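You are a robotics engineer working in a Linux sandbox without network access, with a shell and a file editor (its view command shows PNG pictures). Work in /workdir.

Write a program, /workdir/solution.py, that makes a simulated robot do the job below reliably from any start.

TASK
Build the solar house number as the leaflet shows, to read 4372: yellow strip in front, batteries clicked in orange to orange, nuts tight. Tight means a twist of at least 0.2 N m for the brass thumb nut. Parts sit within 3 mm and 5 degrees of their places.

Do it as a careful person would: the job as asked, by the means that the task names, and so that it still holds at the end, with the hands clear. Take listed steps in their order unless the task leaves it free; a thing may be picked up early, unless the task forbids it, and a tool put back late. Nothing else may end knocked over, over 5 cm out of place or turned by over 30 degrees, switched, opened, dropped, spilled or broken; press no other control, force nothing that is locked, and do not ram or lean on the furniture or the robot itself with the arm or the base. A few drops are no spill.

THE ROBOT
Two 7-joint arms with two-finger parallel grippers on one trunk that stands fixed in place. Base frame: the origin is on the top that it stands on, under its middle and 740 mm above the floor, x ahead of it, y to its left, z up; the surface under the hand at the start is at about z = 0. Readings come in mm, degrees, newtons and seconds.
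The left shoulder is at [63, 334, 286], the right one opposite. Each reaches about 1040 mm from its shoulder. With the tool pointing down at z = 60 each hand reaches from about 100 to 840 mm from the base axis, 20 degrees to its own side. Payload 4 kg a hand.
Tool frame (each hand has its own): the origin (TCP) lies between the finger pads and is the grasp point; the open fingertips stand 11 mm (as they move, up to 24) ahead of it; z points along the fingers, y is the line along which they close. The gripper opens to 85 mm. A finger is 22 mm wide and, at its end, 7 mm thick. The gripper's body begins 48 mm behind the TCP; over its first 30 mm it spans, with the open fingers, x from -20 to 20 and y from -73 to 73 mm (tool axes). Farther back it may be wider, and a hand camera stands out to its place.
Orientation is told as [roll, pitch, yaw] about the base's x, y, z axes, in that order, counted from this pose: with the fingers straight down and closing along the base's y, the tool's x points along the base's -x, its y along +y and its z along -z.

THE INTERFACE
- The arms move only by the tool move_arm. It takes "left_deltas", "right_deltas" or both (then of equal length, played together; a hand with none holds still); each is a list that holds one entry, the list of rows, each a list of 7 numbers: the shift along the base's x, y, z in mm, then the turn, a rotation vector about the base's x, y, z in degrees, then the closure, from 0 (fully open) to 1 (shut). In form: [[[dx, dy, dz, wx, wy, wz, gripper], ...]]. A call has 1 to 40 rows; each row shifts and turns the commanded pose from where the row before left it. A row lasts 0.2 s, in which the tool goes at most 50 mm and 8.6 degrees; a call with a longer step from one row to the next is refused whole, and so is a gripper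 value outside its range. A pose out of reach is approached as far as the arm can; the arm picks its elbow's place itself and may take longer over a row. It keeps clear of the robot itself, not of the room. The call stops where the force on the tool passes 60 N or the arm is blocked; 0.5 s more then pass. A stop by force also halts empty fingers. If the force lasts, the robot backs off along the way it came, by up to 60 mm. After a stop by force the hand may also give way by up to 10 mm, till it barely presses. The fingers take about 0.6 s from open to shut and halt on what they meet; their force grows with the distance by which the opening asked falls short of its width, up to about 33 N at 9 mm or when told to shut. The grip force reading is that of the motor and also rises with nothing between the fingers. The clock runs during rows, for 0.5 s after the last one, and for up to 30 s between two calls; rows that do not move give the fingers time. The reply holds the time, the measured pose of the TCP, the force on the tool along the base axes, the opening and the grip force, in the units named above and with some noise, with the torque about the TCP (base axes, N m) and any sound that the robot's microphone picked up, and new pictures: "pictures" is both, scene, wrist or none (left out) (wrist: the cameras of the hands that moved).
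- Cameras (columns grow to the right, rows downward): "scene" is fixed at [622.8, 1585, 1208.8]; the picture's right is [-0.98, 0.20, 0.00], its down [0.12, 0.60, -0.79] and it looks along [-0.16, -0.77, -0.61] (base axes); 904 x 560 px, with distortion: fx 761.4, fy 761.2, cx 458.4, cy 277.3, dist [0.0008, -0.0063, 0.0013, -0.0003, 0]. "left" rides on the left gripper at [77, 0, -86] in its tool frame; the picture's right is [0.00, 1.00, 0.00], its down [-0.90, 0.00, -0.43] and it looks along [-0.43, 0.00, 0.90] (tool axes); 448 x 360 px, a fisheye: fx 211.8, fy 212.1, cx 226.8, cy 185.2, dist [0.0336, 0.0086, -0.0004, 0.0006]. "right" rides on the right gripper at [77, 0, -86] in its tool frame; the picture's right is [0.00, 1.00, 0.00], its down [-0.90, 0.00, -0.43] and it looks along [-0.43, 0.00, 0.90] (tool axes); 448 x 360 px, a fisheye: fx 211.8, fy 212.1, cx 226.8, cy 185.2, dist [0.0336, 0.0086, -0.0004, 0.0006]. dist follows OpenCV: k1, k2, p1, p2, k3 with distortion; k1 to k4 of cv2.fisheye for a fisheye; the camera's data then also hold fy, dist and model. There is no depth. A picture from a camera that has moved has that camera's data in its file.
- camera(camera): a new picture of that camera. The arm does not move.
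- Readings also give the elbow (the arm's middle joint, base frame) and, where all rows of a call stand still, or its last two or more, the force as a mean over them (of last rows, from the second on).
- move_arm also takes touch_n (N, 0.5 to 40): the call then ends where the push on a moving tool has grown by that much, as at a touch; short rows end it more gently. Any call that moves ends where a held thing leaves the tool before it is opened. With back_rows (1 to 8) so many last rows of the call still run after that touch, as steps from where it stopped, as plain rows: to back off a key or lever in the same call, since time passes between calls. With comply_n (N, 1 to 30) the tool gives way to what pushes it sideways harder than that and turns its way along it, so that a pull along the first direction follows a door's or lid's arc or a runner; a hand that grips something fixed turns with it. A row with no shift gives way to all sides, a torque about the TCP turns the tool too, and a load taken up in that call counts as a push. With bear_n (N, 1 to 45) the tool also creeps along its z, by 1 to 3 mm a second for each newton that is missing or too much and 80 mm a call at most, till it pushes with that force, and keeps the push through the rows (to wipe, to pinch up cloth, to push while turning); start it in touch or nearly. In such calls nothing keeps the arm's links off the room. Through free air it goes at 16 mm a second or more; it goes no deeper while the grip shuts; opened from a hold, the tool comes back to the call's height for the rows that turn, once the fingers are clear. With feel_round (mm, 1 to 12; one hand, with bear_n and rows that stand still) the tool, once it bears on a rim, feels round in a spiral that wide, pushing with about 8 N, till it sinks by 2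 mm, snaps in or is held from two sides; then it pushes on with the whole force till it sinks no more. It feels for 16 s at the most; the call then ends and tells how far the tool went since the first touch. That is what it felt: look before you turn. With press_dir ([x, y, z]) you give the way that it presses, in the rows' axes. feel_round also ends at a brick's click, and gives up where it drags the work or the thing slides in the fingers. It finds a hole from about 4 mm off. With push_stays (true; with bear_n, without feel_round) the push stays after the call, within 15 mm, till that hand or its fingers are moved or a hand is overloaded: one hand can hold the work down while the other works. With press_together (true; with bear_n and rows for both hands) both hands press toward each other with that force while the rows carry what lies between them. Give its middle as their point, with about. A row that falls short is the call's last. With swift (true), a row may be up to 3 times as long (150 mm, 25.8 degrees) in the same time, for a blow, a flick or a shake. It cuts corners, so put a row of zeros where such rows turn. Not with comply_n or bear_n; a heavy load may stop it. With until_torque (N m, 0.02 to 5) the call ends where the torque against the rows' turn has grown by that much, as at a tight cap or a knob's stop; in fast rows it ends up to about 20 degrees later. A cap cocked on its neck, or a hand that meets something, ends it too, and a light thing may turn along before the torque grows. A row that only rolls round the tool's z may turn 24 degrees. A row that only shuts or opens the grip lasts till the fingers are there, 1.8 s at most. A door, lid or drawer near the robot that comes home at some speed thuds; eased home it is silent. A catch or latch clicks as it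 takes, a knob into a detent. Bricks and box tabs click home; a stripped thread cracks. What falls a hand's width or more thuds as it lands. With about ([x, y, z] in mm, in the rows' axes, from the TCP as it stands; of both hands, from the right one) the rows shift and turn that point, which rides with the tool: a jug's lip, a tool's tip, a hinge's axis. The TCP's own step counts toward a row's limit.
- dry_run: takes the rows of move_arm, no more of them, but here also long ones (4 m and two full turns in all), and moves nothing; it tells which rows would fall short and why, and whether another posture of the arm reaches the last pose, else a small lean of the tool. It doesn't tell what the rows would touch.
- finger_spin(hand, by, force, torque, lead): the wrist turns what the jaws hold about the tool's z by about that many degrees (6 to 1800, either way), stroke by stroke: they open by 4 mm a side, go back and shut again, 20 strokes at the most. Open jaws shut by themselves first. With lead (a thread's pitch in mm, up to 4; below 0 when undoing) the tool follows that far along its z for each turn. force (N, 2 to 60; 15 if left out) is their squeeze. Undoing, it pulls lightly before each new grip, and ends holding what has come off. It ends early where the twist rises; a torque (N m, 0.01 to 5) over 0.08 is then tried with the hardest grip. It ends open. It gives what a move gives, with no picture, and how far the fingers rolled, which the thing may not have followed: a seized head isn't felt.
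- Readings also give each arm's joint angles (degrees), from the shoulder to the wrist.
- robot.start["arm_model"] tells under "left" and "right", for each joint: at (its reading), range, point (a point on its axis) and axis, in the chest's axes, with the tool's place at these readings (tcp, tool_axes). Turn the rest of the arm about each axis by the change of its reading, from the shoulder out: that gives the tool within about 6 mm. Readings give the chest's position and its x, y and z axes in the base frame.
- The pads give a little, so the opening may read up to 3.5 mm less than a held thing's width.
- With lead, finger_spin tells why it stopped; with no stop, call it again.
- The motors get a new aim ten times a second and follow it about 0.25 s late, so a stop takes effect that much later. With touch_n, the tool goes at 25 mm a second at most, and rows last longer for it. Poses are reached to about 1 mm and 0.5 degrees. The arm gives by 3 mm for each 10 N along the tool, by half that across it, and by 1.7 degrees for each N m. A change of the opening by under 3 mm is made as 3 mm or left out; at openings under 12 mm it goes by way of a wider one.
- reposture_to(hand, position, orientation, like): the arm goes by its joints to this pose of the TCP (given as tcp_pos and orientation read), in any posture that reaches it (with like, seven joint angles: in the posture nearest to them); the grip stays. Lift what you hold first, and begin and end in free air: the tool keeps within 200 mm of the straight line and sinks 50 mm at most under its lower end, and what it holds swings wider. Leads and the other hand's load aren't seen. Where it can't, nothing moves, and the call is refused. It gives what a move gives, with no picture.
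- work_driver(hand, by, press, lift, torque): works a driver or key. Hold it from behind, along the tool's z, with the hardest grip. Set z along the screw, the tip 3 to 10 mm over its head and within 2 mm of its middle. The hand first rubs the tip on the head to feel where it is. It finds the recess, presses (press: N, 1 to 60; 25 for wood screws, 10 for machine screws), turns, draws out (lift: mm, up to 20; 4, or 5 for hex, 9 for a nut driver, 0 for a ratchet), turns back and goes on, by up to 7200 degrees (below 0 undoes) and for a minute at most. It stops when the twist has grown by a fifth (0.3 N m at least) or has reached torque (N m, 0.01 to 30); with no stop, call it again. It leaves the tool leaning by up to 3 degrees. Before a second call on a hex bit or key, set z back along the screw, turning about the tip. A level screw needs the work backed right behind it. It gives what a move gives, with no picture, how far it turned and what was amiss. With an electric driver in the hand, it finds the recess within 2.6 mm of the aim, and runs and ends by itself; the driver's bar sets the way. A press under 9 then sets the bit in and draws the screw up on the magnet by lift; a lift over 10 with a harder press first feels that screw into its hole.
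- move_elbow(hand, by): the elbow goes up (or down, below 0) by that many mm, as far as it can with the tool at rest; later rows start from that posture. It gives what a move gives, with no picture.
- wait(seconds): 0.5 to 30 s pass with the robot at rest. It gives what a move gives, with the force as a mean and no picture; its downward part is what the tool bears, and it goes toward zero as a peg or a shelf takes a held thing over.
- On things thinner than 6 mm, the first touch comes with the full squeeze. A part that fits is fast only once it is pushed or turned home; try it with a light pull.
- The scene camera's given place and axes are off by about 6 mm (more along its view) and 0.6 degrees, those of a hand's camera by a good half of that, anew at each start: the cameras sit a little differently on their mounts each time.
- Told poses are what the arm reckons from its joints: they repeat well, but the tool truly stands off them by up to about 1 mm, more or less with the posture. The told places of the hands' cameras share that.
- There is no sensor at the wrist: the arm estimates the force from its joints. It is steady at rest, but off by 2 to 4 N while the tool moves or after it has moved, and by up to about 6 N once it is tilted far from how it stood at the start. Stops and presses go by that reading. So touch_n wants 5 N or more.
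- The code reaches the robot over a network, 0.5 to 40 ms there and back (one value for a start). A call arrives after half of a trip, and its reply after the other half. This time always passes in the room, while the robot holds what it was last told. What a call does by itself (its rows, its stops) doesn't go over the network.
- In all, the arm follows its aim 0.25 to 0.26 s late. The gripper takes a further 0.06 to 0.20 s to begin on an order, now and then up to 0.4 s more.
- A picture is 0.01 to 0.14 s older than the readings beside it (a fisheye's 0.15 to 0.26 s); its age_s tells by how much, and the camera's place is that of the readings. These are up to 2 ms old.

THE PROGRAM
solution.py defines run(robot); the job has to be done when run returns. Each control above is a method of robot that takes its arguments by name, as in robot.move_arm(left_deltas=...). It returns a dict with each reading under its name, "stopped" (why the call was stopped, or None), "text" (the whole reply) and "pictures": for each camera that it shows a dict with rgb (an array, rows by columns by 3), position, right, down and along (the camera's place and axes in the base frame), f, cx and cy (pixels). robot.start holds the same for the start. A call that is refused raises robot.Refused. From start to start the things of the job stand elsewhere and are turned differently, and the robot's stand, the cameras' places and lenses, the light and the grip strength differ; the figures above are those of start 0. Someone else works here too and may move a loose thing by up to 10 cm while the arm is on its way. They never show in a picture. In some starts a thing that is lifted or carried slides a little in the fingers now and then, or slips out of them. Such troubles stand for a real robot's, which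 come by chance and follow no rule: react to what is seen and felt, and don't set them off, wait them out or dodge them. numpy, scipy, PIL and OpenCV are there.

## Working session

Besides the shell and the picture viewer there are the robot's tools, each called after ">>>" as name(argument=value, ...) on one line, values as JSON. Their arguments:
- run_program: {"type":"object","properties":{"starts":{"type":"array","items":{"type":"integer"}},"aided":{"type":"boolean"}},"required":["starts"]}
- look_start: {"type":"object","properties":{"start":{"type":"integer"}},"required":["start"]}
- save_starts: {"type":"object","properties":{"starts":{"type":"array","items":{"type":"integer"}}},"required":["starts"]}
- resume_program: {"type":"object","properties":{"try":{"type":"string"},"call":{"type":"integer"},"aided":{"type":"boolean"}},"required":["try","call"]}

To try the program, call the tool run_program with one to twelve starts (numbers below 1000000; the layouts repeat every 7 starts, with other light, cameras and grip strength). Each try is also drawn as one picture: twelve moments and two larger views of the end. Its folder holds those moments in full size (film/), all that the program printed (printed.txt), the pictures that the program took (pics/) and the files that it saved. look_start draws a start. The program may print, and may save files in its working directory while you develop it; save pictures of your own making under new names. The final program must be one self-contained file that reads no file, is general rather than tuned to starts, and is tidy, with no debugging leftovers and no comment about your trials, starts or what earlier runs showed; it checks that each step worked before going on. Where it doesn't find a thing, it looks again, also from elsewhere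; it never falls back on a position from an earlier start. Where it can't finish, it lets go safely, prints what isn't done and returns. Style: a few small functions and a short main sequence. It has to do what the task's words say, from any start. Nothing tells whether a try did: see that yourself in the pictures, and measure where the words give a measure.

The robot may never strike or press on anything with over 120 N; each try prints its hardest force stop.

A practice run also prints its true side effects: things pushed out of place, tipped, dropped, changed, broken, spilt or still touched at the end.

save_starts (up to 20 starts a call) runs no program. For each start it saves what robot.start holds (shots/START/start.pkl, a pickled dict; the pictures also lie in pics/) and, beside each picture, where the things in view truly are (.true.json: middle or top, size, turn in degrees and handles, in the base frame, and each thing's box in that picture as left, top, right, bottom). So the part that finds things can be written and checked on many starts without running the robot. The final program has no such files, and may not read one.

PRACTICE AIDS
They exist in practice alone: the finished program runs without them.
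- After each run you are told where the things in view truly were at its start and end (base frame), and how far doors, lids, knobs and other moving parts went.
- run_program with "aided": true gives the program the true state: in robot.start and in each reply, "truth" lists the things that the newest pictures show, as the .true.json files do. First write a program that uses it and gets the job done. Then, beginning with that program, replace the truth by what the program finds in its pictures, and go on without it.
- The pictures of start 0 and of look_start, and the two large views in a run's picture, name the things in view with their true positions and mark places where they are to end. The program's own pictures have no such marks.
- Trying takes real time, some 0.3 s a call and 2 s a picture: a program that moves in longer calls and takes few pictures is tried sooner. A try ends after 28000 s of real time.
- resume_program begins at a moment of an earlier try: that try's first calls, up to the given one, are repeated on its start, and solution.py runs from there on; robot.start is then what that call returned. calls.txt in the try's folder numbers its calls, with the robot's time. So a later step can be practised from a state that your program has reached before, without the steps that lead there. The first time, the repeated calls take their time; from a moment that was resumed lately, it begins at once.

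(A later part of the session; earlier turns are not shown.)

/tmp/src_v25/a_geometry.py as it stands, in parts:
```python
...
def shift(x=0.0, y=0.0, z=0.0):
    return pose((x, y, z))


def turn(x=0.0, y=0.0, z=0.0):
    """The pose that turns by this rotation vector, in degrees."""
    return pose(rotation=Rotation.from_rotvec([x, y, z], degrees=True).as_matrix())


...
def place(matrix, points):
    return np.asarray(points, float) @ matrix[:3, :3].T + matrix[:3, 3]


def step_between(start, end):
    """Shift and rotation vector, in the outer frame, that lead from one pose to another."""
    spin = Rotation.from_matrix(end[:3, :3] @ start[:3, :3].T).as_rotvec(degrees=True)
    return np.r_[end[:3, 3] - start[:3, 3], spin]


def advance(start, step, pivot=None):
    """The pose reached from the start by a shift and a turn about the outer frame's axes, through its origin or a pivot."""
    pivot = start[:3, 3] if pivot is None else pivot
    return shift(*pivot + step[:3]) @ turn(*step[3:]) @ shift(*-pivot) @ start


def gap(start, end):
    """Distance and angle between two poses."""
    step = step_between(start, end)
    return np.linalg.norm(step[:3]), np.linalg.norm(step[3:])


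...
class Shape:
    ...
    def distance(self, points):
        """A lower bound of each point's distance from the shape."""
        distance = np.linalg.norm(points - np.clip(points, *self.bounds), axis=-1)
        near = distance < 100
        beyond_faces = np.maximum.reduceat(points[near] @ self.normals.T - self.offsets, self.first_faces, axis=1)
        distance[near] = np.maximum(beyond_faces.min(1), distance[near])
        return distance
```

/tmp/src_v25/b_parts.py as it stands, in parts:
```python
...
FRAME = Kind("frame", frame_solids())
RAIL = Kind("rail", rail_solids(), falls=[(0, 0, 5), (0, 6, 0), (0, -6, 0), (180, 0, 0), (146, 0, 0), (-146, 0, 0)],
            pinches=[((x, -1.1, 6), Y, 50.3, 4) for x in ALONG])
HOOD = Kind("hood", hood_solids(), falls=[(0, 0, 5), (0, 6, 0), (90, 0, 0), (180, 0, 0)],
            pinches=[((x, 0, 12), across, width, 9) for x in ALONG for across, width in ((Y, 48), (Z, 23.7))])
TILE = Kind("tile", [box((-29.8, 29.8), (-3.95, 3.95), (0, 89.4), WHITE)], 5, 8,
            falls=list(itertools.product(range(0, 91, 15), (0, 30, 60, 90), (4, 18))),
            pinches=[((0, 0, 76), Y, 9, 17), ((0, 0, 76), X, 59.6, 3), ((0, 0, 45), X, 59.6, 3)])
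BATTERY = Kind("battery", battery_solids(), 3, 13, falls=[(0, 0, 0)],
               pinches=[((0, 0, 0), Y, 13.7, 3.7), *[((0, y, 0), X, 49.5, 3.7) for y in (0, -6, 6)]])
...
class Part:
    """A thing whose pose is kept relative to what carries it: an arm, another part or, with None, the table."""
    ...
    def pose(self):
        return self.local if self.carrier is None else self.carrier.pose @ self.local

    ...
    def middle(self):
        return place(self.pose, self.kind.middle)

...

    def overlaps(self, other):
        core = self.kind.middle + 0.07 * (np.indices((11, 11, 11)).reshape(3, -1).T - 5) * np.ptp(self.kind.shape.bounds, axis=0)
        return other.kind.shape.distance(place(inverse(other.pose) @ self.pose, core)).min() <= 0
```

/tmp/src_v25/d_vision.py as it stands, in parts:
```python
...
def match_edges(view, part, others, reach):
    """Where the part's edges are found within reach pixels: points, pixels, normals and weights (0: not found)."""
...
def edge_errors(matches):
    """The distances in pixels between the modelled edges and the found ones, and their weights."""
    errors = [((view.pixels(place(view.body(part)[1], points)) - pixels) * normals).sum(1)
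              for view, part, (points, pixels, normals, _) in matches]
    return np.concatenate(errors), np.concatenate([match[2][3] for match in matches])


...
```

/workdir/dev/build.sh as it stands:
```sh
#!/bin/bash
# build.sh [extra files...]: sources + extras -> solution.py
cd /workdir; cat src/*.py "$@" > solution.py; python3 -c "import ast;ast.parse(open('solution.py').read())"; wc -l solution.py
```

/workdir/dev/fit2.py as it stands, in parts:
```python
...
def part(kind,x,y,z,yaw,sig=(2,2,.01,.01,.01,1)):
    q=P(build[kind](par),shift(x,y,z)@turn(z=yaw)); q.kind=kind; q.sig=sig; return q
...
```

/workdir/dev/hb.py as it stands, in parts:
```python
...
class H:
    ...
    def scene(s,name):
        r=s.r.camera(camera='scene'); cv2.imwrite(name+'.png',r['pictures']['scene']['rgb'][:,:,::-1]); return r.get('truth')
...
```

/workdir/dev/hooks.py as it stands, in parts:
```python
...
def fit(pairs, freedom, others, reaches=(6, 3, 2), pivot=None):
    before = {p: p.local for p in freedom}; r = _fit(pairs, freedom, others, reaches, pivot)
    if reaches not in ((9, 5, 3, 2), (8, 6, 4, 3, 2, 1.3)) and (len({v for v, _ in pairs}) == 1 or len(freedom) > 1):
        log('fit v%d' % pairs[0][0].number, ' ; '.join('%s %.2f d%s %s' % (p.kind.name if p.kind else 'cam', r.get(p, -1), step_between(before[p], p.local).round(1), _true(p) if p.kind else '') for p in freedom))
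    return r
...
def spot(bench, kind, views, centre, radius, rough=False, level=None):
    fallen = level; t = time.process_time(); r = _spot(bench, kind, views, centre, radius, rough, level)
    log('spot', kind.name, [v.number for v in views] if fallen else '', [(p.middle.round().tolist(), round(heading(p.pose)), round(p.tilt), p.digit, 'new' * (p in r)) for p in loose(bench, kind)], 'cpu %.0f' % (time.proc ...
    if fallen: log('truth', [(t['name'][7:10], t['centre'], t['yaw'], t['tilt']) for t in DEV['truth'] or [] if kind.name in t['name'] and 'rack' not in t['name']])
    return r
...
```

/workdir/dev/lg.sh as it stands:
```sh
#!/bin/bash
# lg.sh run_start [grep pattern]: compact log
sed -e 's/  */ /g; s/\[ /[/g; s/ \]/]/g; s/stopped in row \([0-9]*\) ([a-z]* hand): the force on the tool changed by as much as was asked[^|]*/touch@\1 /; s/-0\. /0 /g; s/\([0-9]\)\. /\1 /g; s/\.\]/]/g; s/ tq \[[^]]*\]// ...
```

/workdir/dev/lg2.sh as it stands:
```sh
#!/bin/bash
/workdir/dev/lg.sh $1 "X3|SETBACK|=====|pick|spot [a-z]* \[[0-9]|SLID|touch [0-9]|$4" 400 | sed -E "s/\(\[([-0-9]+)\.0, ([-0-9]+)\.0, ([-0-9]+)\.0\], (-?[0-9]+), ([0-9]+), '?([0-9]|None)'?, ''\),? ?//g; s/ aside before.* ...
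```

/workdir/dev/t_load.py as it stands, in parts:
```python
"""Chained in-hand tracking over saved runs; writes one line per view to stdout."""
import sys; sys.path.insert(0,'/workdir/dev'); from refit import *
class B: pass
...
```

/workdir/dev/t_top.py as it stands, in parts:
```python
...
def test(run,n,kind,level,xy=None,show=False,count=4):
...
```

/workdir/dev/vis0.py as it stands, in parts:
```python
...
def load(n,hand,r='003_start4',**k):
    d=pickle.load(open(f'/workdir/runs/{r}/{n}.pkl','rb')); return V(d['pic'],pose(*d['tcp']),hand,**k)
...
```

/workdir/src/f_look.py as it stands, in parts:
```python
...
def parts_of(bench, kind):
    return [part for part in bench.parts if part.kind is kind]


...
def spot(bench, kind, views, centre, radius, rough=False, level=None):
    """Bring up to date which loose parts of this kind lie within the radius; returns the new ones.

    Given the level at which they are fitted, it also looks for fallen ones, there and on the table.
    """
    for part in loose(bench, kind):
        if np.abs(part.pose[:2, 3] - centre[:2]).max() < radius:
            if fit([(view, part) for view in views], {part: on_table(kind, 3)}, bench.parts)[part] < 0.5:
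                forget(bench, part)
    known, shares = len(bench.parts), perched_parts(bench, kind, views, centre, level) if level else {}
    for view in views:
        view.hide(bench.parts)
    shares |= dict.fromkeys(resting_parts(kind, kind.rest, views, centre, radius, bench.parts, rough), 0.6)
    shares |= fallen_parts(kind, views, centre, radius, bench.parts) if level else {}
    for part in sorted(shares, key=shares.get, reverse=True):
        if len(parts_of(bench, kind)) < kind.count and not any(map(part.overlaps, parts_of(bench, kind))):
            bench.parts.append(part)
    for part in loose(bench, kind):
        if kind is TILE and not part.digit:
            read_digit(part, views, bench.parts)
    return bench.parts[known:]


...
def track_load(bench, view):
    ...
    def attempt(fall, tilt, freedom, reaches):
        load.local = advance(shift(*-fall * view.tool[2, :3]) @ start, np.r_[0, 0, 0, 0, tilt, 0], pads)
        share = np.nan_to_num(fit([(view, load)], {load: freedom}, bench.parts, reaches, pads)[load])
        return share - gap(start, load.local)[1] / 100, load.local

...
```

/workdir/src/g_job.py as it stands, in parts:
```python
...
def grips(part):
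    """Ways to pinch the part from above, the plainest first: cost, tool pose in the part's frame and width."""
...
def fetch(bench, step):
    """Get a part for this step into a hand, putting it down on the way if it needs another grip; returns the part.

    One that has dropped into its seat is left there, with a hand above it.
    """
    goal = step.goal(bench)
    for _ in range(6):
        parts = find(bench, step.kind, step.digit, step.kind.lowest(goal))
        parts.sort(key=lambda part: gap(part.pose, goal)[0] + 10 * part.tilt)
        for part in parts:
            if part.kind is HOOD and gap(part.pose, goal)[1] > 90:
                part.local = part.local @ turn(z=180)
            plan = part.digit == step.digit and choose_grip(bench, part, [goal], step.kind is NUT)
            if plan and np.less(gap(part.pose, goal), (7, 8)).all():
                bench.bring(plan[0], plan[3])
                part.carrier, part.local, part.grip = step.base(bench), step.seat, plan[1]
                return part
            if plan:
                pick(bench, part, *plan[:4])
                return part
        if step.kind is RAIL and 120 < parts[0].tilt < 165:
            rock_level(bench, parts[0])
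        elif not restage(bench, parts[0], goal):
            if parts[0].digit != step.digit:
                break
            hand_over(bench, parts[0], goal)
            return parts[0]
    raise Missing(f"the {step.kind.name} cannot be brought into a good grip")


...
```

>>> run_program(starts=[53], aided=true)

```text
start 53: the program ran to its end; ended at 1037 s after 537 calls; force stops 0; side effects: none; picture: runs/032_start53/film.png
truly, at the start (base frame, mm): house number frame middle [258.0, -32.0, 65.0], turned -83.0 degrees; number four tile middle [340.0, 306.0, 53.0], turned -64.0 degrees; number three tile middle [258.0, 224.0, 53.0], turned -64.0 degrees; number seven tile middle [304.0, 378.0, 53.0], turned -64.0 degrees; number two tile middle [189.0, 363.0, 53.0], turned -64.0 degrees; lamp rail middle [122.0, -38.0, 11.0], turned -102.0 degrees; solar panel hood middle [363.0, -407.0, 12.0], turned -113.0 degrees; solar light battery middle [185.0, -269.0, 13.0], turned -12.0 degrees; solar light battery middle [176.0, -310.0, 13.0], turned 168.0 degrees; solar light battery middle [168.0, -351.0, 13.0], turned -12.0 degrees; brass thumb nut middle [109.0, -456.0, 8.0], turned -107.0 degrees; brass thumb nut middle [208.0, -479.0, 8.0], turned -67.0 degrees; wall plug box middle [610.0, -600.0, 20.0], turned -83.0 degrees; leaflet middle [526.0, -11.0, 133.0], turned -95.0 degrees; number five tile middle [224.0, 293.0, 53.0], turned -64.0 degrees; cell rest middle [176.0, -310.0, 4.0], turned -102.0 degrees
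truly, at the end (base frame, mm): house number frame middle [258.0, -32.0, 65.0], turned -83.0 degrees; number four tile middle [245.0, 70.0, 59.0], turned -83.0 degrees; number two tile middle [270.0, -133.0, 59.0], turned -83.0 degrees; lamp rail middle [256.0, -33.0, 117.0], turned -83.0 degrees; solar panel hood middle [258.0, -36.0, 141.0], turned -83.0 degrees; brass thumb nut middle [109.0, -456.0, 8.0], turned -107.0 degrees; brass thumb nut middle [208.0, -479.0, 8.0], turned -67.0 degrees
Not done: hood, nut 1, nut 2 (the hood is out of reach)
```

```bash
cd /workdir; dev/lg2.sh 032_start53 "tile 3" 90 "truth|heard: snap" | cut -c1-220
```

```text
[58 t142] ===== tile 3
[58 t142] pick tile left lean 0 [-10 -8 -32 123 -5 64 44]
[70 t161] SLID [0.9 -0.7 3.6 0.1 0.1 -0.4] err [0.2 0.1 1.1] yaw 0.5 tilt 1
[77 t168] X3 drop tile 3
[80 t170] SETBACK the tile slipped out of the fingers
[91 t193] spot tile v21 [([253, 2, 59], -83, 0, '3', 'new')]
[91 t193] truth [('fou', [245, 69, 59], -83, 0), ('thr', [253, 2, 59], -83, 0), ('sev', [304, 378, 53], -64, 0), ('two', [189, 363, 53], -64, 0), ('fiv', [224, 293, 53], -64, 0)]
[93 t214] ===== tile 7
[93 t214] pick tile left lean 0 [-11 -4 0 121 0 63 75]
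[105 t234] SLID [0.2 -0.2 11.3 0.1 -0.2 -0.1] err [1 0.2 1.4] yaw -0.1 tilt 0
[111 t242] touch 10 height 1.16
[113 t245] ===== tile 2
[113 t245] pick tile right lean 10 [77 57 0 25 -6 90 -140]
[133 t285] SLID [12.9 0.1 -4.2 -0.1 11.8 -0] err [4.3 0 3.9] yaw 0.1 tilt 1
[138 t290] touch 10 height 63.18
[145 t297] touch 10 height 63.04
[153 t303] touch 10 height 64.33
[161 t310] touch 10 height 63.77
[169 t317] touch 10 height 63.85
[177 t324] touch 10 height 63.20
[185 t331] touch 10 height 63.59
[186 t332] SETBACK the tile does not go in
[188 t334] SLID [-5.6 0 3.9 0 -5.8 0] err [0.5 1 0.3] yaw 0.1 tilt 6
[193 t341] touch 10 height 0.68
[195 t344] ===== rail
[195 t344] pick rail left lean 10 [84 25 0 97 3 67 16]
[217 t382] X3 drop rail
[220 t385] SETBACK the rail slipped out of the fingers
[241 t437] spot rail v45 [([259, -32, 128], -84, 5)]
[241 t437] truth [('il', [259, -32, 129], -84, 5)]
[241 t437] pick rail left lean 2 [59 21 0 101 -2 60 25]
[260 t484] touch 10 height 16.68
[262 t492] touch 10 height 16.88
[265 t495] SLID [-1.2 -0.1 5.4 0.8 -4.4 0.6] err [-0.9 1.7 -0.9] yaw 0.4 tilt 5
[270 t503] touch 10 height 11.58
[272 t512] touch 10 height 11.78
[275 t514] SLID [-0.8 0 0.5 0.4 -4.3 0.2] err [-0.1 0.8 -0.6] yaw -0.2 tilt 5
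[280 t519] touch 10 height 11.69
[282 t528] touch 10 height 11.59
[285 t530] SLID [-0.8 0 0.4 -0.1 -5.1 -0] err [-0.2 1.2 -0.8] yaw -0 tilt 5
[290 t538] touch 10 height 11.67
[292 t547] touch 10 height -1.13
[294 t549] ===== battery 1
[294 t549] pick battery left lean 0 [78 47 0 56 0 78 -66]
[313 t579] X3 drop battery 1
[316 t581] SETBACK the battery slipped out of the fingers
[337 t632] spot battery v60 [([249, 33, 130], -84, 14)]
[337 t632] truth [('igh', [249, 34, 130], -85, 15), ('igh', [176, -310, 13], 168, 0), ('igh', [168, -351, 13], -12, 0)]
[337 t632] pick battery left lean 0 [57 13 0 112 0 54 27]
[346 t654] SETBACK the battery slipped out of the fingers
[367 t705] spot battery v66 [([249, 34, 130], -81, 15)]
[367 t705] truth [('igh', [248, 34, 131], -82, 17), ('igh', [176, -310, 13], 168, 0), ('igh', [168, -351, 13], -12, 0)]
[367 t705] pick battery left lean 0 [57 13 0 112 0 55 24]
[384 t738] touch 9 height 3.86
[385 t741] reply left [248.5 39.5 143.6] f [0.6, 0.7, 0.8] w 14 | stopped in row 3 (left hand): it sank and bears again, or is held from two sides; the commanded pose is now th | the left tool went si
[390 t748] touch 38 height -0.05
[394 t751] ===== battery 2
[394 t751] pick battery left lean 10 [75 59 0 31 -9 94 -64]
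[411 t778] X3 drop battery 2
[414 t781] SETBACK the battery slipped out of the fingers
[437 t841] spot battery v79 [([257, -33, 130], -81, 13)]
[437 t841] truth [('igh', [249, 33, 124], -83, 1), ('igh', [257, -33, 131], -83, 13), ('igh', [168, -351, 13], -12, 0)]
[437 t841] pick battery left lean 0 [61 20 0 102 0 58 20]
[455 t878] touch 9 height 2.84
[460 t884] reply left [255.5 -28.4 156.1] f [-0.3, 1.6, 4.7] w 0 | touch@12 | heard: snap
[460 t884] touch 38 height -0.09
[464 t888] ===== battery 3
[464 t888] pick battery right lean 32 [-12 11 0 129 0 73 -0]
[487 t927] touch 9 height 5.47
[488 t930] reply right [265.7 -106.3 146.9] f [0.8, -1.8, 1.7] w 13.6 | stopped in row 3 (right hand): it sank and bears again, or is held from two sides; the commanded pose is now t | the right tool 
[493 t936] touch 38 height 0.24
[497 t940] ===== hood
[497 t940] pick hood right lean 0 [-14 9 0 120 0 51 -98]
[512 t962] X3 drop hood
[515 t965] SETBACK the hood slipped out of the fingers
[533 t1005] spot hood v97 [([244, -34, 19], 96, 0)]
[533 t1005] truth [('ane', [258, -36, 141], -83, 0)]
```

```bash
cd /workdir; for r in 031_start48 032_start53 030_start44 030_start55; do ls -l --time-style=full-iso runs/$r | awk '{print $7, $9}' | grep -E "v001|v050|v100|log.txt|solution.py|film.png|calls"; echo; done; uptime; dev/lg.sh 032_start53 . 200 | awk '/===== tile 2/{p=1} /===== rail/{p=0} p' | grep -E "fit|SLID" | head -24; dev/lg.sh 032_start53 . 220 | awk '/\[337 /{p=1} /\[347 /{p=0} p' | grep -v route
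```

```text
00:00:00.000000000 calls.txt
00:00:00.000000000 film.png
11:31:00.660920047 log.txt
10:41:18.141798650 solution.py
10:52:54.413348020 v001.pkl
11:19:27.388409164 v050.pkl

00:00:00.000000000 calls.txt
00:00:00.000000000 film.png
12:41:28.161195723 log.txt
11:46:12.695788932 solution.py
11:46:20.577878811 v001.pkl
12:12:31.751723221 v050.pkl
12:40:17.537685115 v100.pkl

00:00:00.000000000 calls.txt
00:00:00.000000000 film.png
10:04:07.949619673 log.txt
08:32:17.371516403 solution.py
08:32:30.007559304 v001.pkl
08:58:07.722802124 v050.pkl
09:47:15.315917873 v100.pkl

00:00:00.000000000 calls.txt
00:00:00.000000000 film.png
10:28:06.269555079 log.txt
08:30:41.497532925 solution.py
08:30:54.333870876 v001.pkl
09:02:37.250635257 v050.pkl
10:07:53.521609542 v100.pkl

 12:43:20 up  5:28,  0 users,  load average: 0.02, 0.04, 0.01
[122 t268] fit v29 tile 0.85 d[0.5 0.2 0 0 0 -0.1] err [-0.1 1.1 -0] yaw 0.5 tilt 0
[124 t270] fit v30 tile 0.90 d[-0.8 1.4 0 0 0 -0.1] err [-1.7 1 -0] yaw 0.4 tilt 0
[130 t282] fit v31 tile 0.85 d[1 -0.3 0.2 -0.3 -0.3 -0.4] err [-0.3 0.1 -0.5] yaw 0.5 tilt 1
[130 t282] fit v31 frame 0.96 d[0.1 -0.5 0 0 0 0.1] err [0 0.2 -0.5] yaw 0.1 tilt 0
[133 t285] fit v32 tile 0.48 d[0.3 -0.2 0 0.2 0 -0] err [0.4 0.1 2.9] yaw -0.0 tilt 1
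[133 t285] SLID [12.9 0.1 -4.2 -0.1 11.8 -0] err [4.3 0 3.9] yaw 0.1 tilt 1
[133 t285] fit v32 frame 0.70 d[-0.1 -0.1 0 0 0 -0.1] err [0 0.1 -0.5] yaw -0.0 tilt 0
[141 t293] fit v33 tile 0.95 d[0.2 -0.2 0.1 0.2 0 -0.1] err [3.7 0.7 3.3] yaw -0.1 tilt 8
[141 t293] fit v33 frame 0.76 d[0 0.4 0 0 0 -0] err [-0.4 0.1 -0.5] yaw -0.0 tilt 0
[148 t299] fit v34 tile 0.95 d[0 -0.2 0 0.1 0 -0] err [3.4 0 3.1] yaw -0.1 tilt 8
[148 t299] fit v34 frame 0.74 d[-0.1 0.1 0 0 0 -0] err [-0.5 0 -0.5] yaw -0.0 tilt 0
[156 t306] fit v35 tile 0.98 d[0.3 0 0.1 0 0 -0] err [2.4 0.4 2.3] yaw -0.3 tilt 5
[156 t306] fit v35 frame 0.74 d[0 0 0 0 0 -0] err [-0.6 0.1 -0.5] yaw -0.1 tilt 0
[164 t312] fit v36 tile 0.95 d[0.2 0 0.1 0 0 0] err [1.9 0.3 2.2] yaw -0.2 tilt 5
[164 t312] fit v36 frame 0.74 d[-0.2 0 0 0 0 0.1] err [-0.6 -0.1 -0.5] yaw 0.0 tilt 0
[172 t319] fit v37 tile 0.95 d[0 0 0 0 0 0] err [2.8 0.1 2.2] yaw 0.2 tilt 6
[172 t319] fit v37 frame 0.78 d[0.5 -0.2 0 0 0 -0.1] err [-0.4 0.4 -0.5] yaw -0.1 tilt 0
[180 t326] fit v38 tile 0.93 d[0 0 0 0 0 0] err [1.8 0.2 2.5] yaw -0.0 tilt 5
[180 t326] fit v38 frame 0.74 d[-0.4 0.3 0 0 0 0] err [-0.7 0 -0.5] yaw -0.0 tilt 0
[188 t334] fit v39 tile 0.05 d[-0.1 0 0 0 -0.1 0] err [2.5 1 2.1] yaw 0.1 tilt 6
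[188 t334] SLID [-5.6 0 3.9 0 -5.8 0] err [0.5 1 0.3] yaw 0.1 tilt 6
[188 t334] fit v39 frame 0.87 d[0.5 -0.4 0 0 0 -0] err [-0.3 0.5 -0.5] yaw -0.1 tilt 0
[191 t337] fit v40 tile 0.78 d[-0.2 0 0 0 -0.1 0] err [0.1 0.9 -0.1] yaw 0.1 tilt 1
[191 t337] fit v40 frame 0.75 d[-0.4 0 0 0 0 0.1] err [-0.3 0.1 -0.5] yaw 0.0 tilt 0
[337 t632] spot battery [60, 61, 62, 63] [([177.0, -310.0, 13.0], 168, 0, None, ''), ([169.0, -351.0, 13.0], -12, 0, None, ''), ([249.0, 33.0, 130.0], -84, 14, None, 'new')] cpu 7
[337 t632] truth [('igh', [249.0, 34.0, 130.0], -85.0, 15), ('igh', [176.0, -310.0, 13.0], 168.0, 0), ('igh', [168.0, -351.0, 13.0], -12.0, 0)]
[337 t632] pick battery left lean 0 [57 13 0 112 0 54 27]
[341 t648] fit v64 battery 0.82 d[-0.3 -0.1 0 0 0 0.2] err [0.5 -0.6 -0.3] yaw 1.1 tilt 15
[343 t650] fit v65 battery 0.87 d[0.1 0.2 0 0 0 -0] err [0.3 -0.5 -0.3] yaw 1.0 tilt 15
[346 t654] reply left [248.7 33.5 203.3] f [-0.9, 1.2, 1.2] w 0.0 | stopped in row 2 (left hand): the held thing left the tool; the commanded pose is now the measured one | 
[346 t654] SETBACK the battery slipped out of the fingers
```

```bash
cd /workdir; cat > /tmp/a.py <<'E'
import sys; sys.path.insert(0,'/workdir/dev'); from t_top import *
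test('032_start53',97,HOOD,117,(258,-33),show=True)
v,P=scene('032_start53',32); load=v.arm.load; start=load.local; pads=18*Z
for fall in (0,4,9):
  for tilt in (0,-8,8,-16,16):
    load.local=advance(shift(*-fall*v.tool[2,:3])@start,np.r_[0,0,0,0,tilt,0],pads)
    s=fit([(v,load)],{load:(0.6,0.3,2,1.5,3,0.4)},P,(9,5,3,2),pads)[load]
    m=match_edges(v,load,P,2); e,w=edge_errors([(v,load,m)])
    print(fall,tilt,'%.2f'%s,step_between(start,load.local).round(1),err(v,load),len(e),'rms %.2f'%np.sqrt(np.mean(e[w>0]**2)),'found',(w>0).sum())
E
OMP_NUM_THREADS=1 python3 /tmp/a.py; cat dev/t_load.py dev/t_load.sh dev/t_load_sum.py
```

```text
032_start53 97 [([258.2, -36.2, 139.7], -83, 0, np.float64(0.68)), ([258.2, -36.2, 139.7], 97, 0, np.float64(0.68)), ([258.2, -36.2, 139.7], -83, 0, np.float64(0.68))] cpu 5
  truth [([258.0, -36.0, 141.0], -83.0, 0)]
0 0 0.78 [-1.8 -0.2  2.2  0.2 -2.5 -0.1] [-0.17  0.06  1.05  0.02] 49 rms 0.29 found 48
0 -8 0.76 [-3.7 -0.2  1.1  0.2 -3.8 -0.1] [-0.7   0.05  2.43  0.02] 45 rms 0.30 found 44
0 8 0.09 [ 3.8 -0.3 -0.1  0.2  3.2 -0. ] [ 1.31  0.11  2.35 -0.05] 50 rms 0.41 found 41
0 -16 0.16 [-8.2 -0.2  1.5  0.2 -7.8 -0.1] [-2.13  0.07  2.39  0.05] 45 rms 0.46 found 39
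0 16 0.88 [12.9  0.1 -4.2 -0.1 11.8 -0. ] [ 4.31 -0.04  3.95  0.05] 43 rms 0.70 found 38
4 0 0.76 [ 0.8 -0.3  3.9  0.3 -0.4 -0.1] [ 0.58  0.1  -1.03 -0.01] 51 rms 0.52 found 50
4 -8 0.03 [-1.1 -0.2  2.9  0.2 -1.9 -0.1] [-0.04  0.05  0.23  0.03] 47 rms 0.30 found 46
4 8 0.03 [ 5.1 -0.4  2.9  0.3  3.5 -0. ] [ 1.86  0.13 -0.88 -0.06] 47 rms 0.44 found 38
4 -16 0.03 [-6.8 -0.1  3.8  0.2 -6.7 -0.1] [-2.04  0.04  0.08  0.03] 48 rms 0.45 found 42
4 16 0.03 [13.4 -0.1  0.3  0.1 10.9  0. ] [ 4.73 -0.01 -0.51 -0.03] 46 rms 0.58 found 37
9 0 0.75 [ 4.1 -0.3  5.5  0.3  1.9 -0. ] [ 1.65  0.11 -3.18 -0.04] 49 rms 0.39 found 46
9 -8 0.03 [ 0.7 -0.3  6.   0.2 -0.9 -0. ] [ 0.48  0.09 -3.15 -0.02] 49 rms 0.34 found 41
9 8 0.75 [ 5.9 -0.3  6.3  0.3  3.3 -0. ] [ 2.25  0.09 -4.37 -0.05] 49 rms 0.48 found 47
9 -16 0.03 [-4.9 -0.2  6.9  0.1 -5.5 -0. ] [-1.68  0.06 -3.21 -0.01] 47 rms 0.52 found 40
9 16 0.03 [16.2 -0.1  3.8  0.1 11.7 -0. ] [ 6.2  -0.03 -4.47 -0.03] 46 rms 0.65 found 37
"""Chained in-hand tracking over saved runs; writes one line per view to stdout."""
import sys; sys.path.insert(0,'/workdir/dev'); from refit import *
class B: pass
def terr(v,p):
    T=[t for t in v.d['truth'] or [] if p.kind.name in t['name'] and 'rack' not in t['name']]
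    if not T: return np.full(4,np.nan)
    c=place(p.pose,[0,0,{'frame':64.5,'rail':11,'hood':12,'tile':45,'battery':0,'nut':8}.get(p.kind.name,0)])
    if p.kind is RAIL: c=c-1.15*p.pose[:3,1]
    t=min(T,key=lambda t:np.linalg.norm(c-t['centre'])); return np.r_[(c-t['centre'])@v.tool[:3,:3],0 if p.kind is BATTERY else p.tilt-t['tilt']]
for run in sys.argv[1:]:
    mine=None
    for f in sorted(glob.glob(f'/workdir/runs/{run}/v*.pkl')):
        n=int(f[-7:-4]); d=pickle.load(open(f,'rb'))
        if not any(isinstance(c,str) for k,l,c,_ in d['state']): mine=None; continue
        v,P=scene(run,n); L=v.arm.load; fr=[p for p in P if p.kind is FRAME][0]
        if abs(place(inverse(fr.pose),L.middle)[1])>(125 if L.kind in (RAIL,HOOD) else 40) or (L.kind is TILE and d['w']>30): continue
        pass; b=B(); b.parts=P; first=mine is None
        if not first: L.local=mine
        before=L.local; e0=terr(v,L); t=time.process_time()
        try: track_load(b,v); r='ok'
        except Setback: r='BAD'
        mine=L.local; pad=inverse(before)@shift(z=15); s=step_between(before@pad,mine@pad)
        print(json.dumps(dict(run=run,n=n,kind=L.kind.name,first=first,r=r,w=float(d['w']),step=s.round(1).tolist(),e0=e0.round(1).tolist(),e=terr(v,L).round(1).tolist(),cpu=time.process_time()-t)),flush=True)
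#!/bin/bash
cd /workdir; export OMP_NUM_THREADS=1 OPENBLAS_NUM_THREADS=1
ls runs | grep -E "^0(18|19|2[0-9])_" | grep -E "${2:-.}" > /tmp/tl_runs
python3 dev/t_load.py $(awk 'NR%2' /tmp/tl_runs) > /tmp/tl_a 2>/tmp/tl_err & python3 dev/t_load.py $(awk 'NR%2==0' /tmp/tl_runs) > /tmp/tl_b 2>>/tmp/tl_err; wait; cat /tmp/tl_a /tmp/tl_b > /tmp/tl_$1.json; tail -3 /tmp/tl_err
import sys,json,numpy as np; np.set_printoptions(precision=1,suppress=True,linewidth=200)
R=sorted([json.loads(l) for l in open(f'/tmp/tl_{sys.argv[1]}.json')],key=lambda r:(r['kind'],r['run'],r['n']))
for k in ('tile','rail','hood','battery','nut'):
    A=[r for r in R if r['kind']==k]; E=np.array([r['e'] for r in A]); E=E[~np.isnan(E[:,0])]
    print(k,len(A),'bad',sum(r['r']=='BAD' for r in A),'median',np.median(E,0),'p90',np.percentile(abs(E),90,axis=0),'cpu %.1f'%np.mean([r['cpu'] for r in A]))
    if len(sys.argv)>2 and k in sys.argv[2]:
        last=None
        for r in A:
            big=np.abs(r['step']).max()>1.8; wrong=np.nanmax(np.abs(np.nan_to_num(r['e']))/[2,2,2.5,3])>1
            if (big or wrong or r['r']=='BAD') and not (not big and last==(r['run'],r['n']-1)): print('  ',r['run'].replace('_start','/'),r['n'],'F' if r['first'] else ' ',r['r'],'w%.0f'%r['w'],np.array(r['step']),*(['was',np.array(r['e0']),'now',np.array(r['e']),'WRONG'*int(wrong)] if r['e'][0]==r['e'][0] else []))
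            if big or wrong or r['r']=='BAD': last=(r['run'],r['n'])
```

View /workdir/v/m.png

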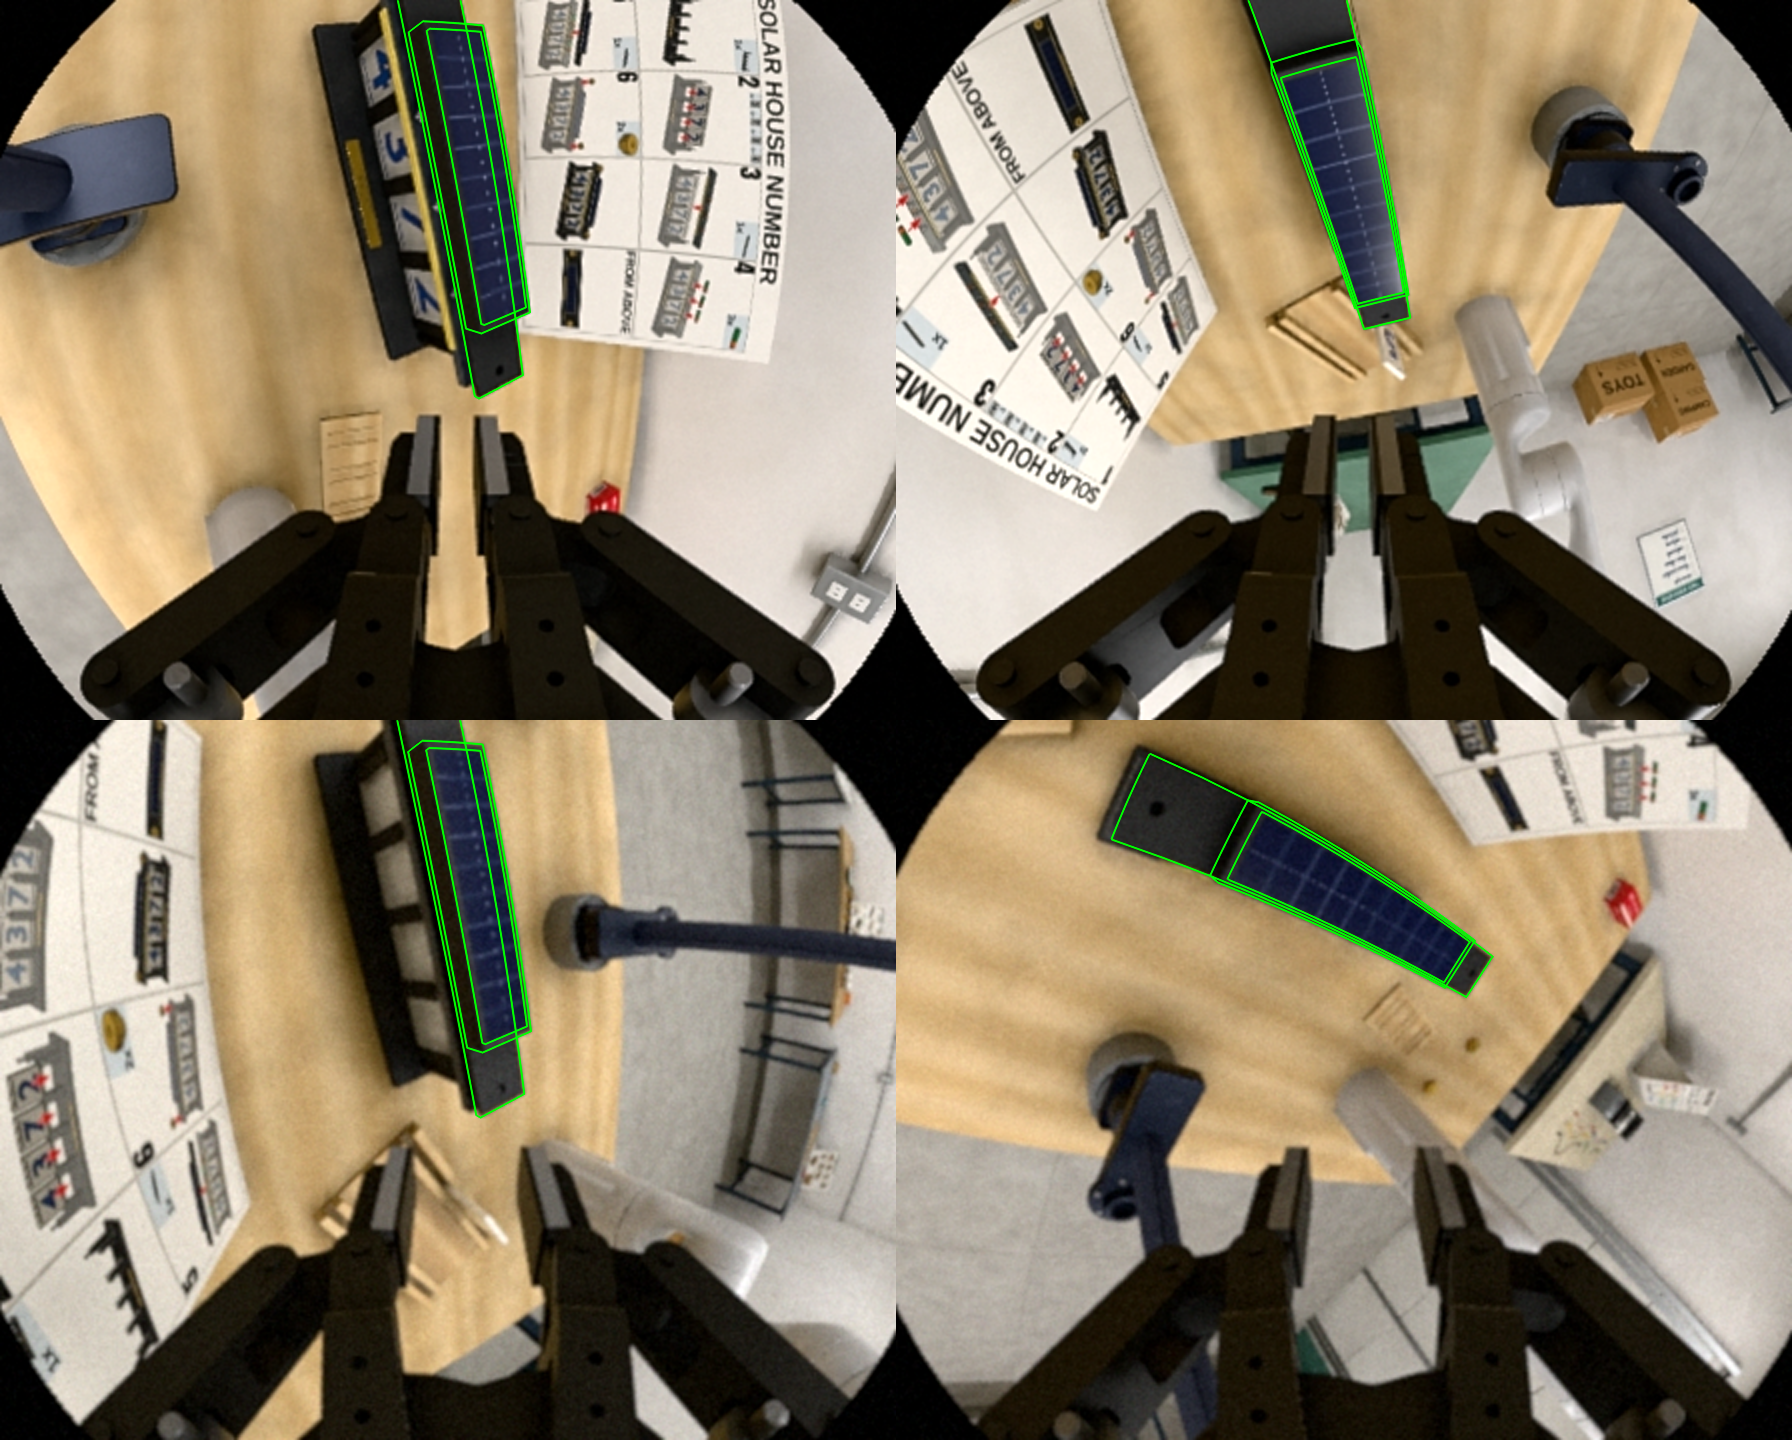

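```bash
cd /workdir; cat > /tmp/e.py <<'E'
import sys; sys.path.insert(0,'/workdir/dev'); from ed import *
sub('/workdir/src/f_look.py',[
("not any(map(part.overlaps, parts_of(bench, kind))):","not any(map(part.overlaps, parts_of(bench, kind) + parts_of(bench, FRAME))):")])
E
python3 /tmp/e.py; sed -i 's/\^0(18|19|2\[0-9\])_/^0(18|19|[23][0-9])_/' dev/t_load.sh; time dev/t_load.sh p100 "^0(18|19|20|21|22|23|25|26|27|28|31|32)"; sed -i 's|gap(start, load.local)\[1\] / 100|gap(start, load.local)[1] / 50|' src/f_look.py;  dev/t_load.sh p50 "^0(18|19|20|21|22|23|25|26|27|28|31|32)"; python3 dev/t_load_sum.py p100; python3 dev/t_load_sum.py p50; diff <(python3 dev/t_load_sum.py p100 "tile rail hood battery nut") <(python3 dev/t_load_sum.py p50 "tile rail hood battery nut")
```

```text
tile 196 bad 1 median [ 0.1 -0.2 -0.2  0.2] p90 [1.  1.1 2.1 0.7] cpu 0.1
rail 49 bad 0 median [-0.2  0.   0.2  0.2] p90 [0.7 0.7 0.8 0.7] cpu 0.6
hood 28 bad 0 median [-0.1 -0.1  0.   0.2] p90 [1.  0.6 0.8 0.6] cpu 0.1
battery 129 bad 0 median [-0.4  0.1 -0.1  0. ] p90 [1.2 0.8 1.2 0. ] cpu 0.1
nut 33 bad 0 median [ 0.   0.2 -0.2  0. ] p90 [0.8 1.  0.8 0.9] cpu 0.1
tile 196 bad 1 median [ 0.  -0.2 -0.1  0.2] p90 [1.  1.1 1.1 0.6] cpu 0.1
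rail 49 bad 0 median [-0.2  0.   0.2  0.2] p90 [0.7 0.7 0.8 0.7] cpu 0.6
hood 28 bad 0 median [-0.1 -0.1  0.   0.2] p90 [1.  0.6 0.8 0.6] cpu 0.1
battery 129 bad 0 median [-0.4  0.1 -0.1  0. ] p90 [1.2 0.8 1.  0. ] cpu 0.1
nut 33 bad 0 median [ 0.   0.2 -0.2  0. ] p90 [0.8 1.  0.8 0.9] cpu 0.1
1c1
< tile 196 bad 1 median [ 0.1 -0.2 -0.2  0.2] p90 [1.  1.1 2.1 0.7] cpu 0.1
---
> tile 196 bad 1 median [ 0.  -0.2 -0.1  0.2] p90 [1.  1.1 1.1 0.6] cpu 0.1
3,5c3,4
<    018/2 38   ok w8 [ 0.1  0.5  5.6  0.6 -1.5  0.3] was [ 0.2 -1.3 -7.6  0. ] now [-0.5 -1.1 -2.1 -0.4] 
<    018/2 44   ok w8 [-0. -0.  0.  0. -0. -0.] was [ 0.4 -0.4 -2.8 -0.5] now [ 0.4 -0.4 -2.8 -0.6] WRONG
<    018/2 53   ok w8 [-0.6 -0.1  5.3 -0.  -0.1 -0. ] was [ 1.  -0.8 -6.9  0.3] now [ 0.4 -0.8 -1.6  0.3] 
---
>    018/2 38   ok w8 [-0.3  0.4  7.9  0.5 -0.2  0.3] was [ 0.2 -1.3 -7.6  0. ] now [-0.2 -1.1  0.3 -0.3] 
>    018/2 53   ok w8 [-0.2 -0.1  4.4 -0.1 -0.3 -0. ] was [ 0.3 -0.9 -4.8  0.5] now [-0.1 -0.9 -0.4  0.3] 
20,21c19,22
<    032/53 32   ok w9 [-0.7 -0.   0.5 -0.1 11.8 -0. ] was [-0.4 -0.  -2.9 -0.7] now [ 3.6  0.  -4.6 10.5] WRONG
<    032/53 39   ok w9 [ 1.  -0.   1.2 -0.  -5.8  0. ] was [ 1.6 -1.  -2.8 -5.2] now [ 0.4 -1.  -0.4  0.6] 
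---
>    032/53 32   ok w9 [ 1.3  0.   3.8  0.3 -0.4 -0.1] was [-0.4 -0.  -2.9 -0.7] now [ 0.7 -0.1  0.9 -0.3] 
>    032/53 33   ok w9 [ 0.2 -0.  -1.6 -0.2  3.5 -0. ] was [-0.8 -0.8  1.1  3.9] now [ 1.  -0.7 -1.2  0.4] 
>    032/53 35   ok w9 [-0.9 -0.  -1.6  0.1  8.4 -0. ] was [-0.  -0.3  0.1  3.4] now [ 2.7 -0.4 -3.4 -4.7] WRONG
>    032/53 39   ok w9 [ 0.4  0.   1.3  0.  -5.5  0. ] was [ 2.4 -1.  -3.4 -4.9] now [ 0.6 -1.  -0.8  0.7] 
36,37c37,38
< battery 129 bad 0 median [-0.4  0.1 -0.1  0. ] p90 [1.2 0.8 1.2 0. ] cpu 0.1
<    018/3 46   ok w14 [-0.7 -0.1 -5.9 -0.  12.7 -0. ] was [0.6 0.5 3.2 0. ] now [ 1.4  0.4 -2.4  0. ] 
---
> battery 129 bad 0 median [-0.4  0.1 -0.1  0. ] p90 [1.2 0.8 1.  0. ] cpu 0.1
>    018/3 46   ok w14 [-0.8 -0.1 -3.1  0.  -2.9  0. ] was [0.6 0.5 3.2 0. ] now [-0.6  0.4 -0.   0. ] 
real	0m43.582s
user	1m9.913s
sys	0m8.327s
```

```bash
cd /workdir; cat > /tmp/a.py <<'E'
import sys; sys.path.insert(0,'/workdir/dev'); from t_top import *
for run,n,kind,level,xy in (('032_start53',97,HOOD,117,(258,-33)),('032_start53',45,RAIL,106,(258,-33)),('032_start53',21,TILE,14,(253,2)),('032_start53',60,BATTERY,117,(249,33))):
    V=[]
    for k in range(n,n+4): v,P=scene(run,k); V.append(v)
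    b=B(); b.parts=P; b.lost={}; b.frame=parts_of(b,FRAME)[0]
    r=spot(b,kind,V,np.r_[xy,0],200,level=level); print(kind.name,[(p.middle.round(),round(p.tilt),p.digit) for p in r])
    for p in r: print('   grip',[g[0] for g in grips(p)][:2])
E
OMP_NUM_THREADS=1 python3 /tmp/a.py; dev/build.sh dev/hooks.py; rm -rf /tmp/src_v26; cp -r src /tmp/src_v26
```

```text
hood [(array([258., -36., 140.]), 0, None)]
   grip [np.float64(24.0), np.float64(24.0)]
rail [(array([259., -32., 128.]), 5, None)]
   grip [np.float64(28.342876892591338), np.float64(28.342876892591338)]
tile [(array([253.,   2.,  59.]), 0, '3')]
   grip [np.float64(4.5), np.float64(4.5)]
battery [(array([249.,  34., 130.]), 14, None)]
   grip [np.float64(7.043826184004418), np.float64(7.043826184004418)]
1698 solution.py
```

```bash
cd /workdir; cat > /tmp/e.py <<'E'
import sys; sys.path.insert(0,'/workdir/dev'); from ed import *
sub('/workdir/src/g_job.py',[
("if plan and np.less(gap(part.pose, goal), (7, 8)).all():","if plan and part.distance(goal) < 7:")])
sub('/workdir/src/b_parts.py',[
('''    def overlaps(self, other):
''','''    def distance(self, where):
        """How far its farthest corner is from where it would be in this pose."""
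        return np.linalg.norm(place(self.pose - where, self.kind.shape.corners), axis=1).max()

    def overlaps(self, other):
''')])
E
python3 /tmp/e.py; python3 - <<'E'
import sys; sys.path.insert(0,'/workdir/dev'); from off import *
g=shift(100,20,117)@turn(z=40)
print(Part(HOOD,g@shift(1,1,6)@turn(y=2.3)).distance(g), Part(BATTERY,g@shift(1,1,4)@turn(z=2)).distance(g), Part(TILE,g@shift(1,1,1)@turn(x=1)).distance(g))
E
dev/build.sh dev/hooks.py; rm -rf /tmp/src_v26; cp -r src /tmp/src_v26
```

```text
12.729408934101968 4.563434392853218 1.772406125930184
1702 solution.py
```

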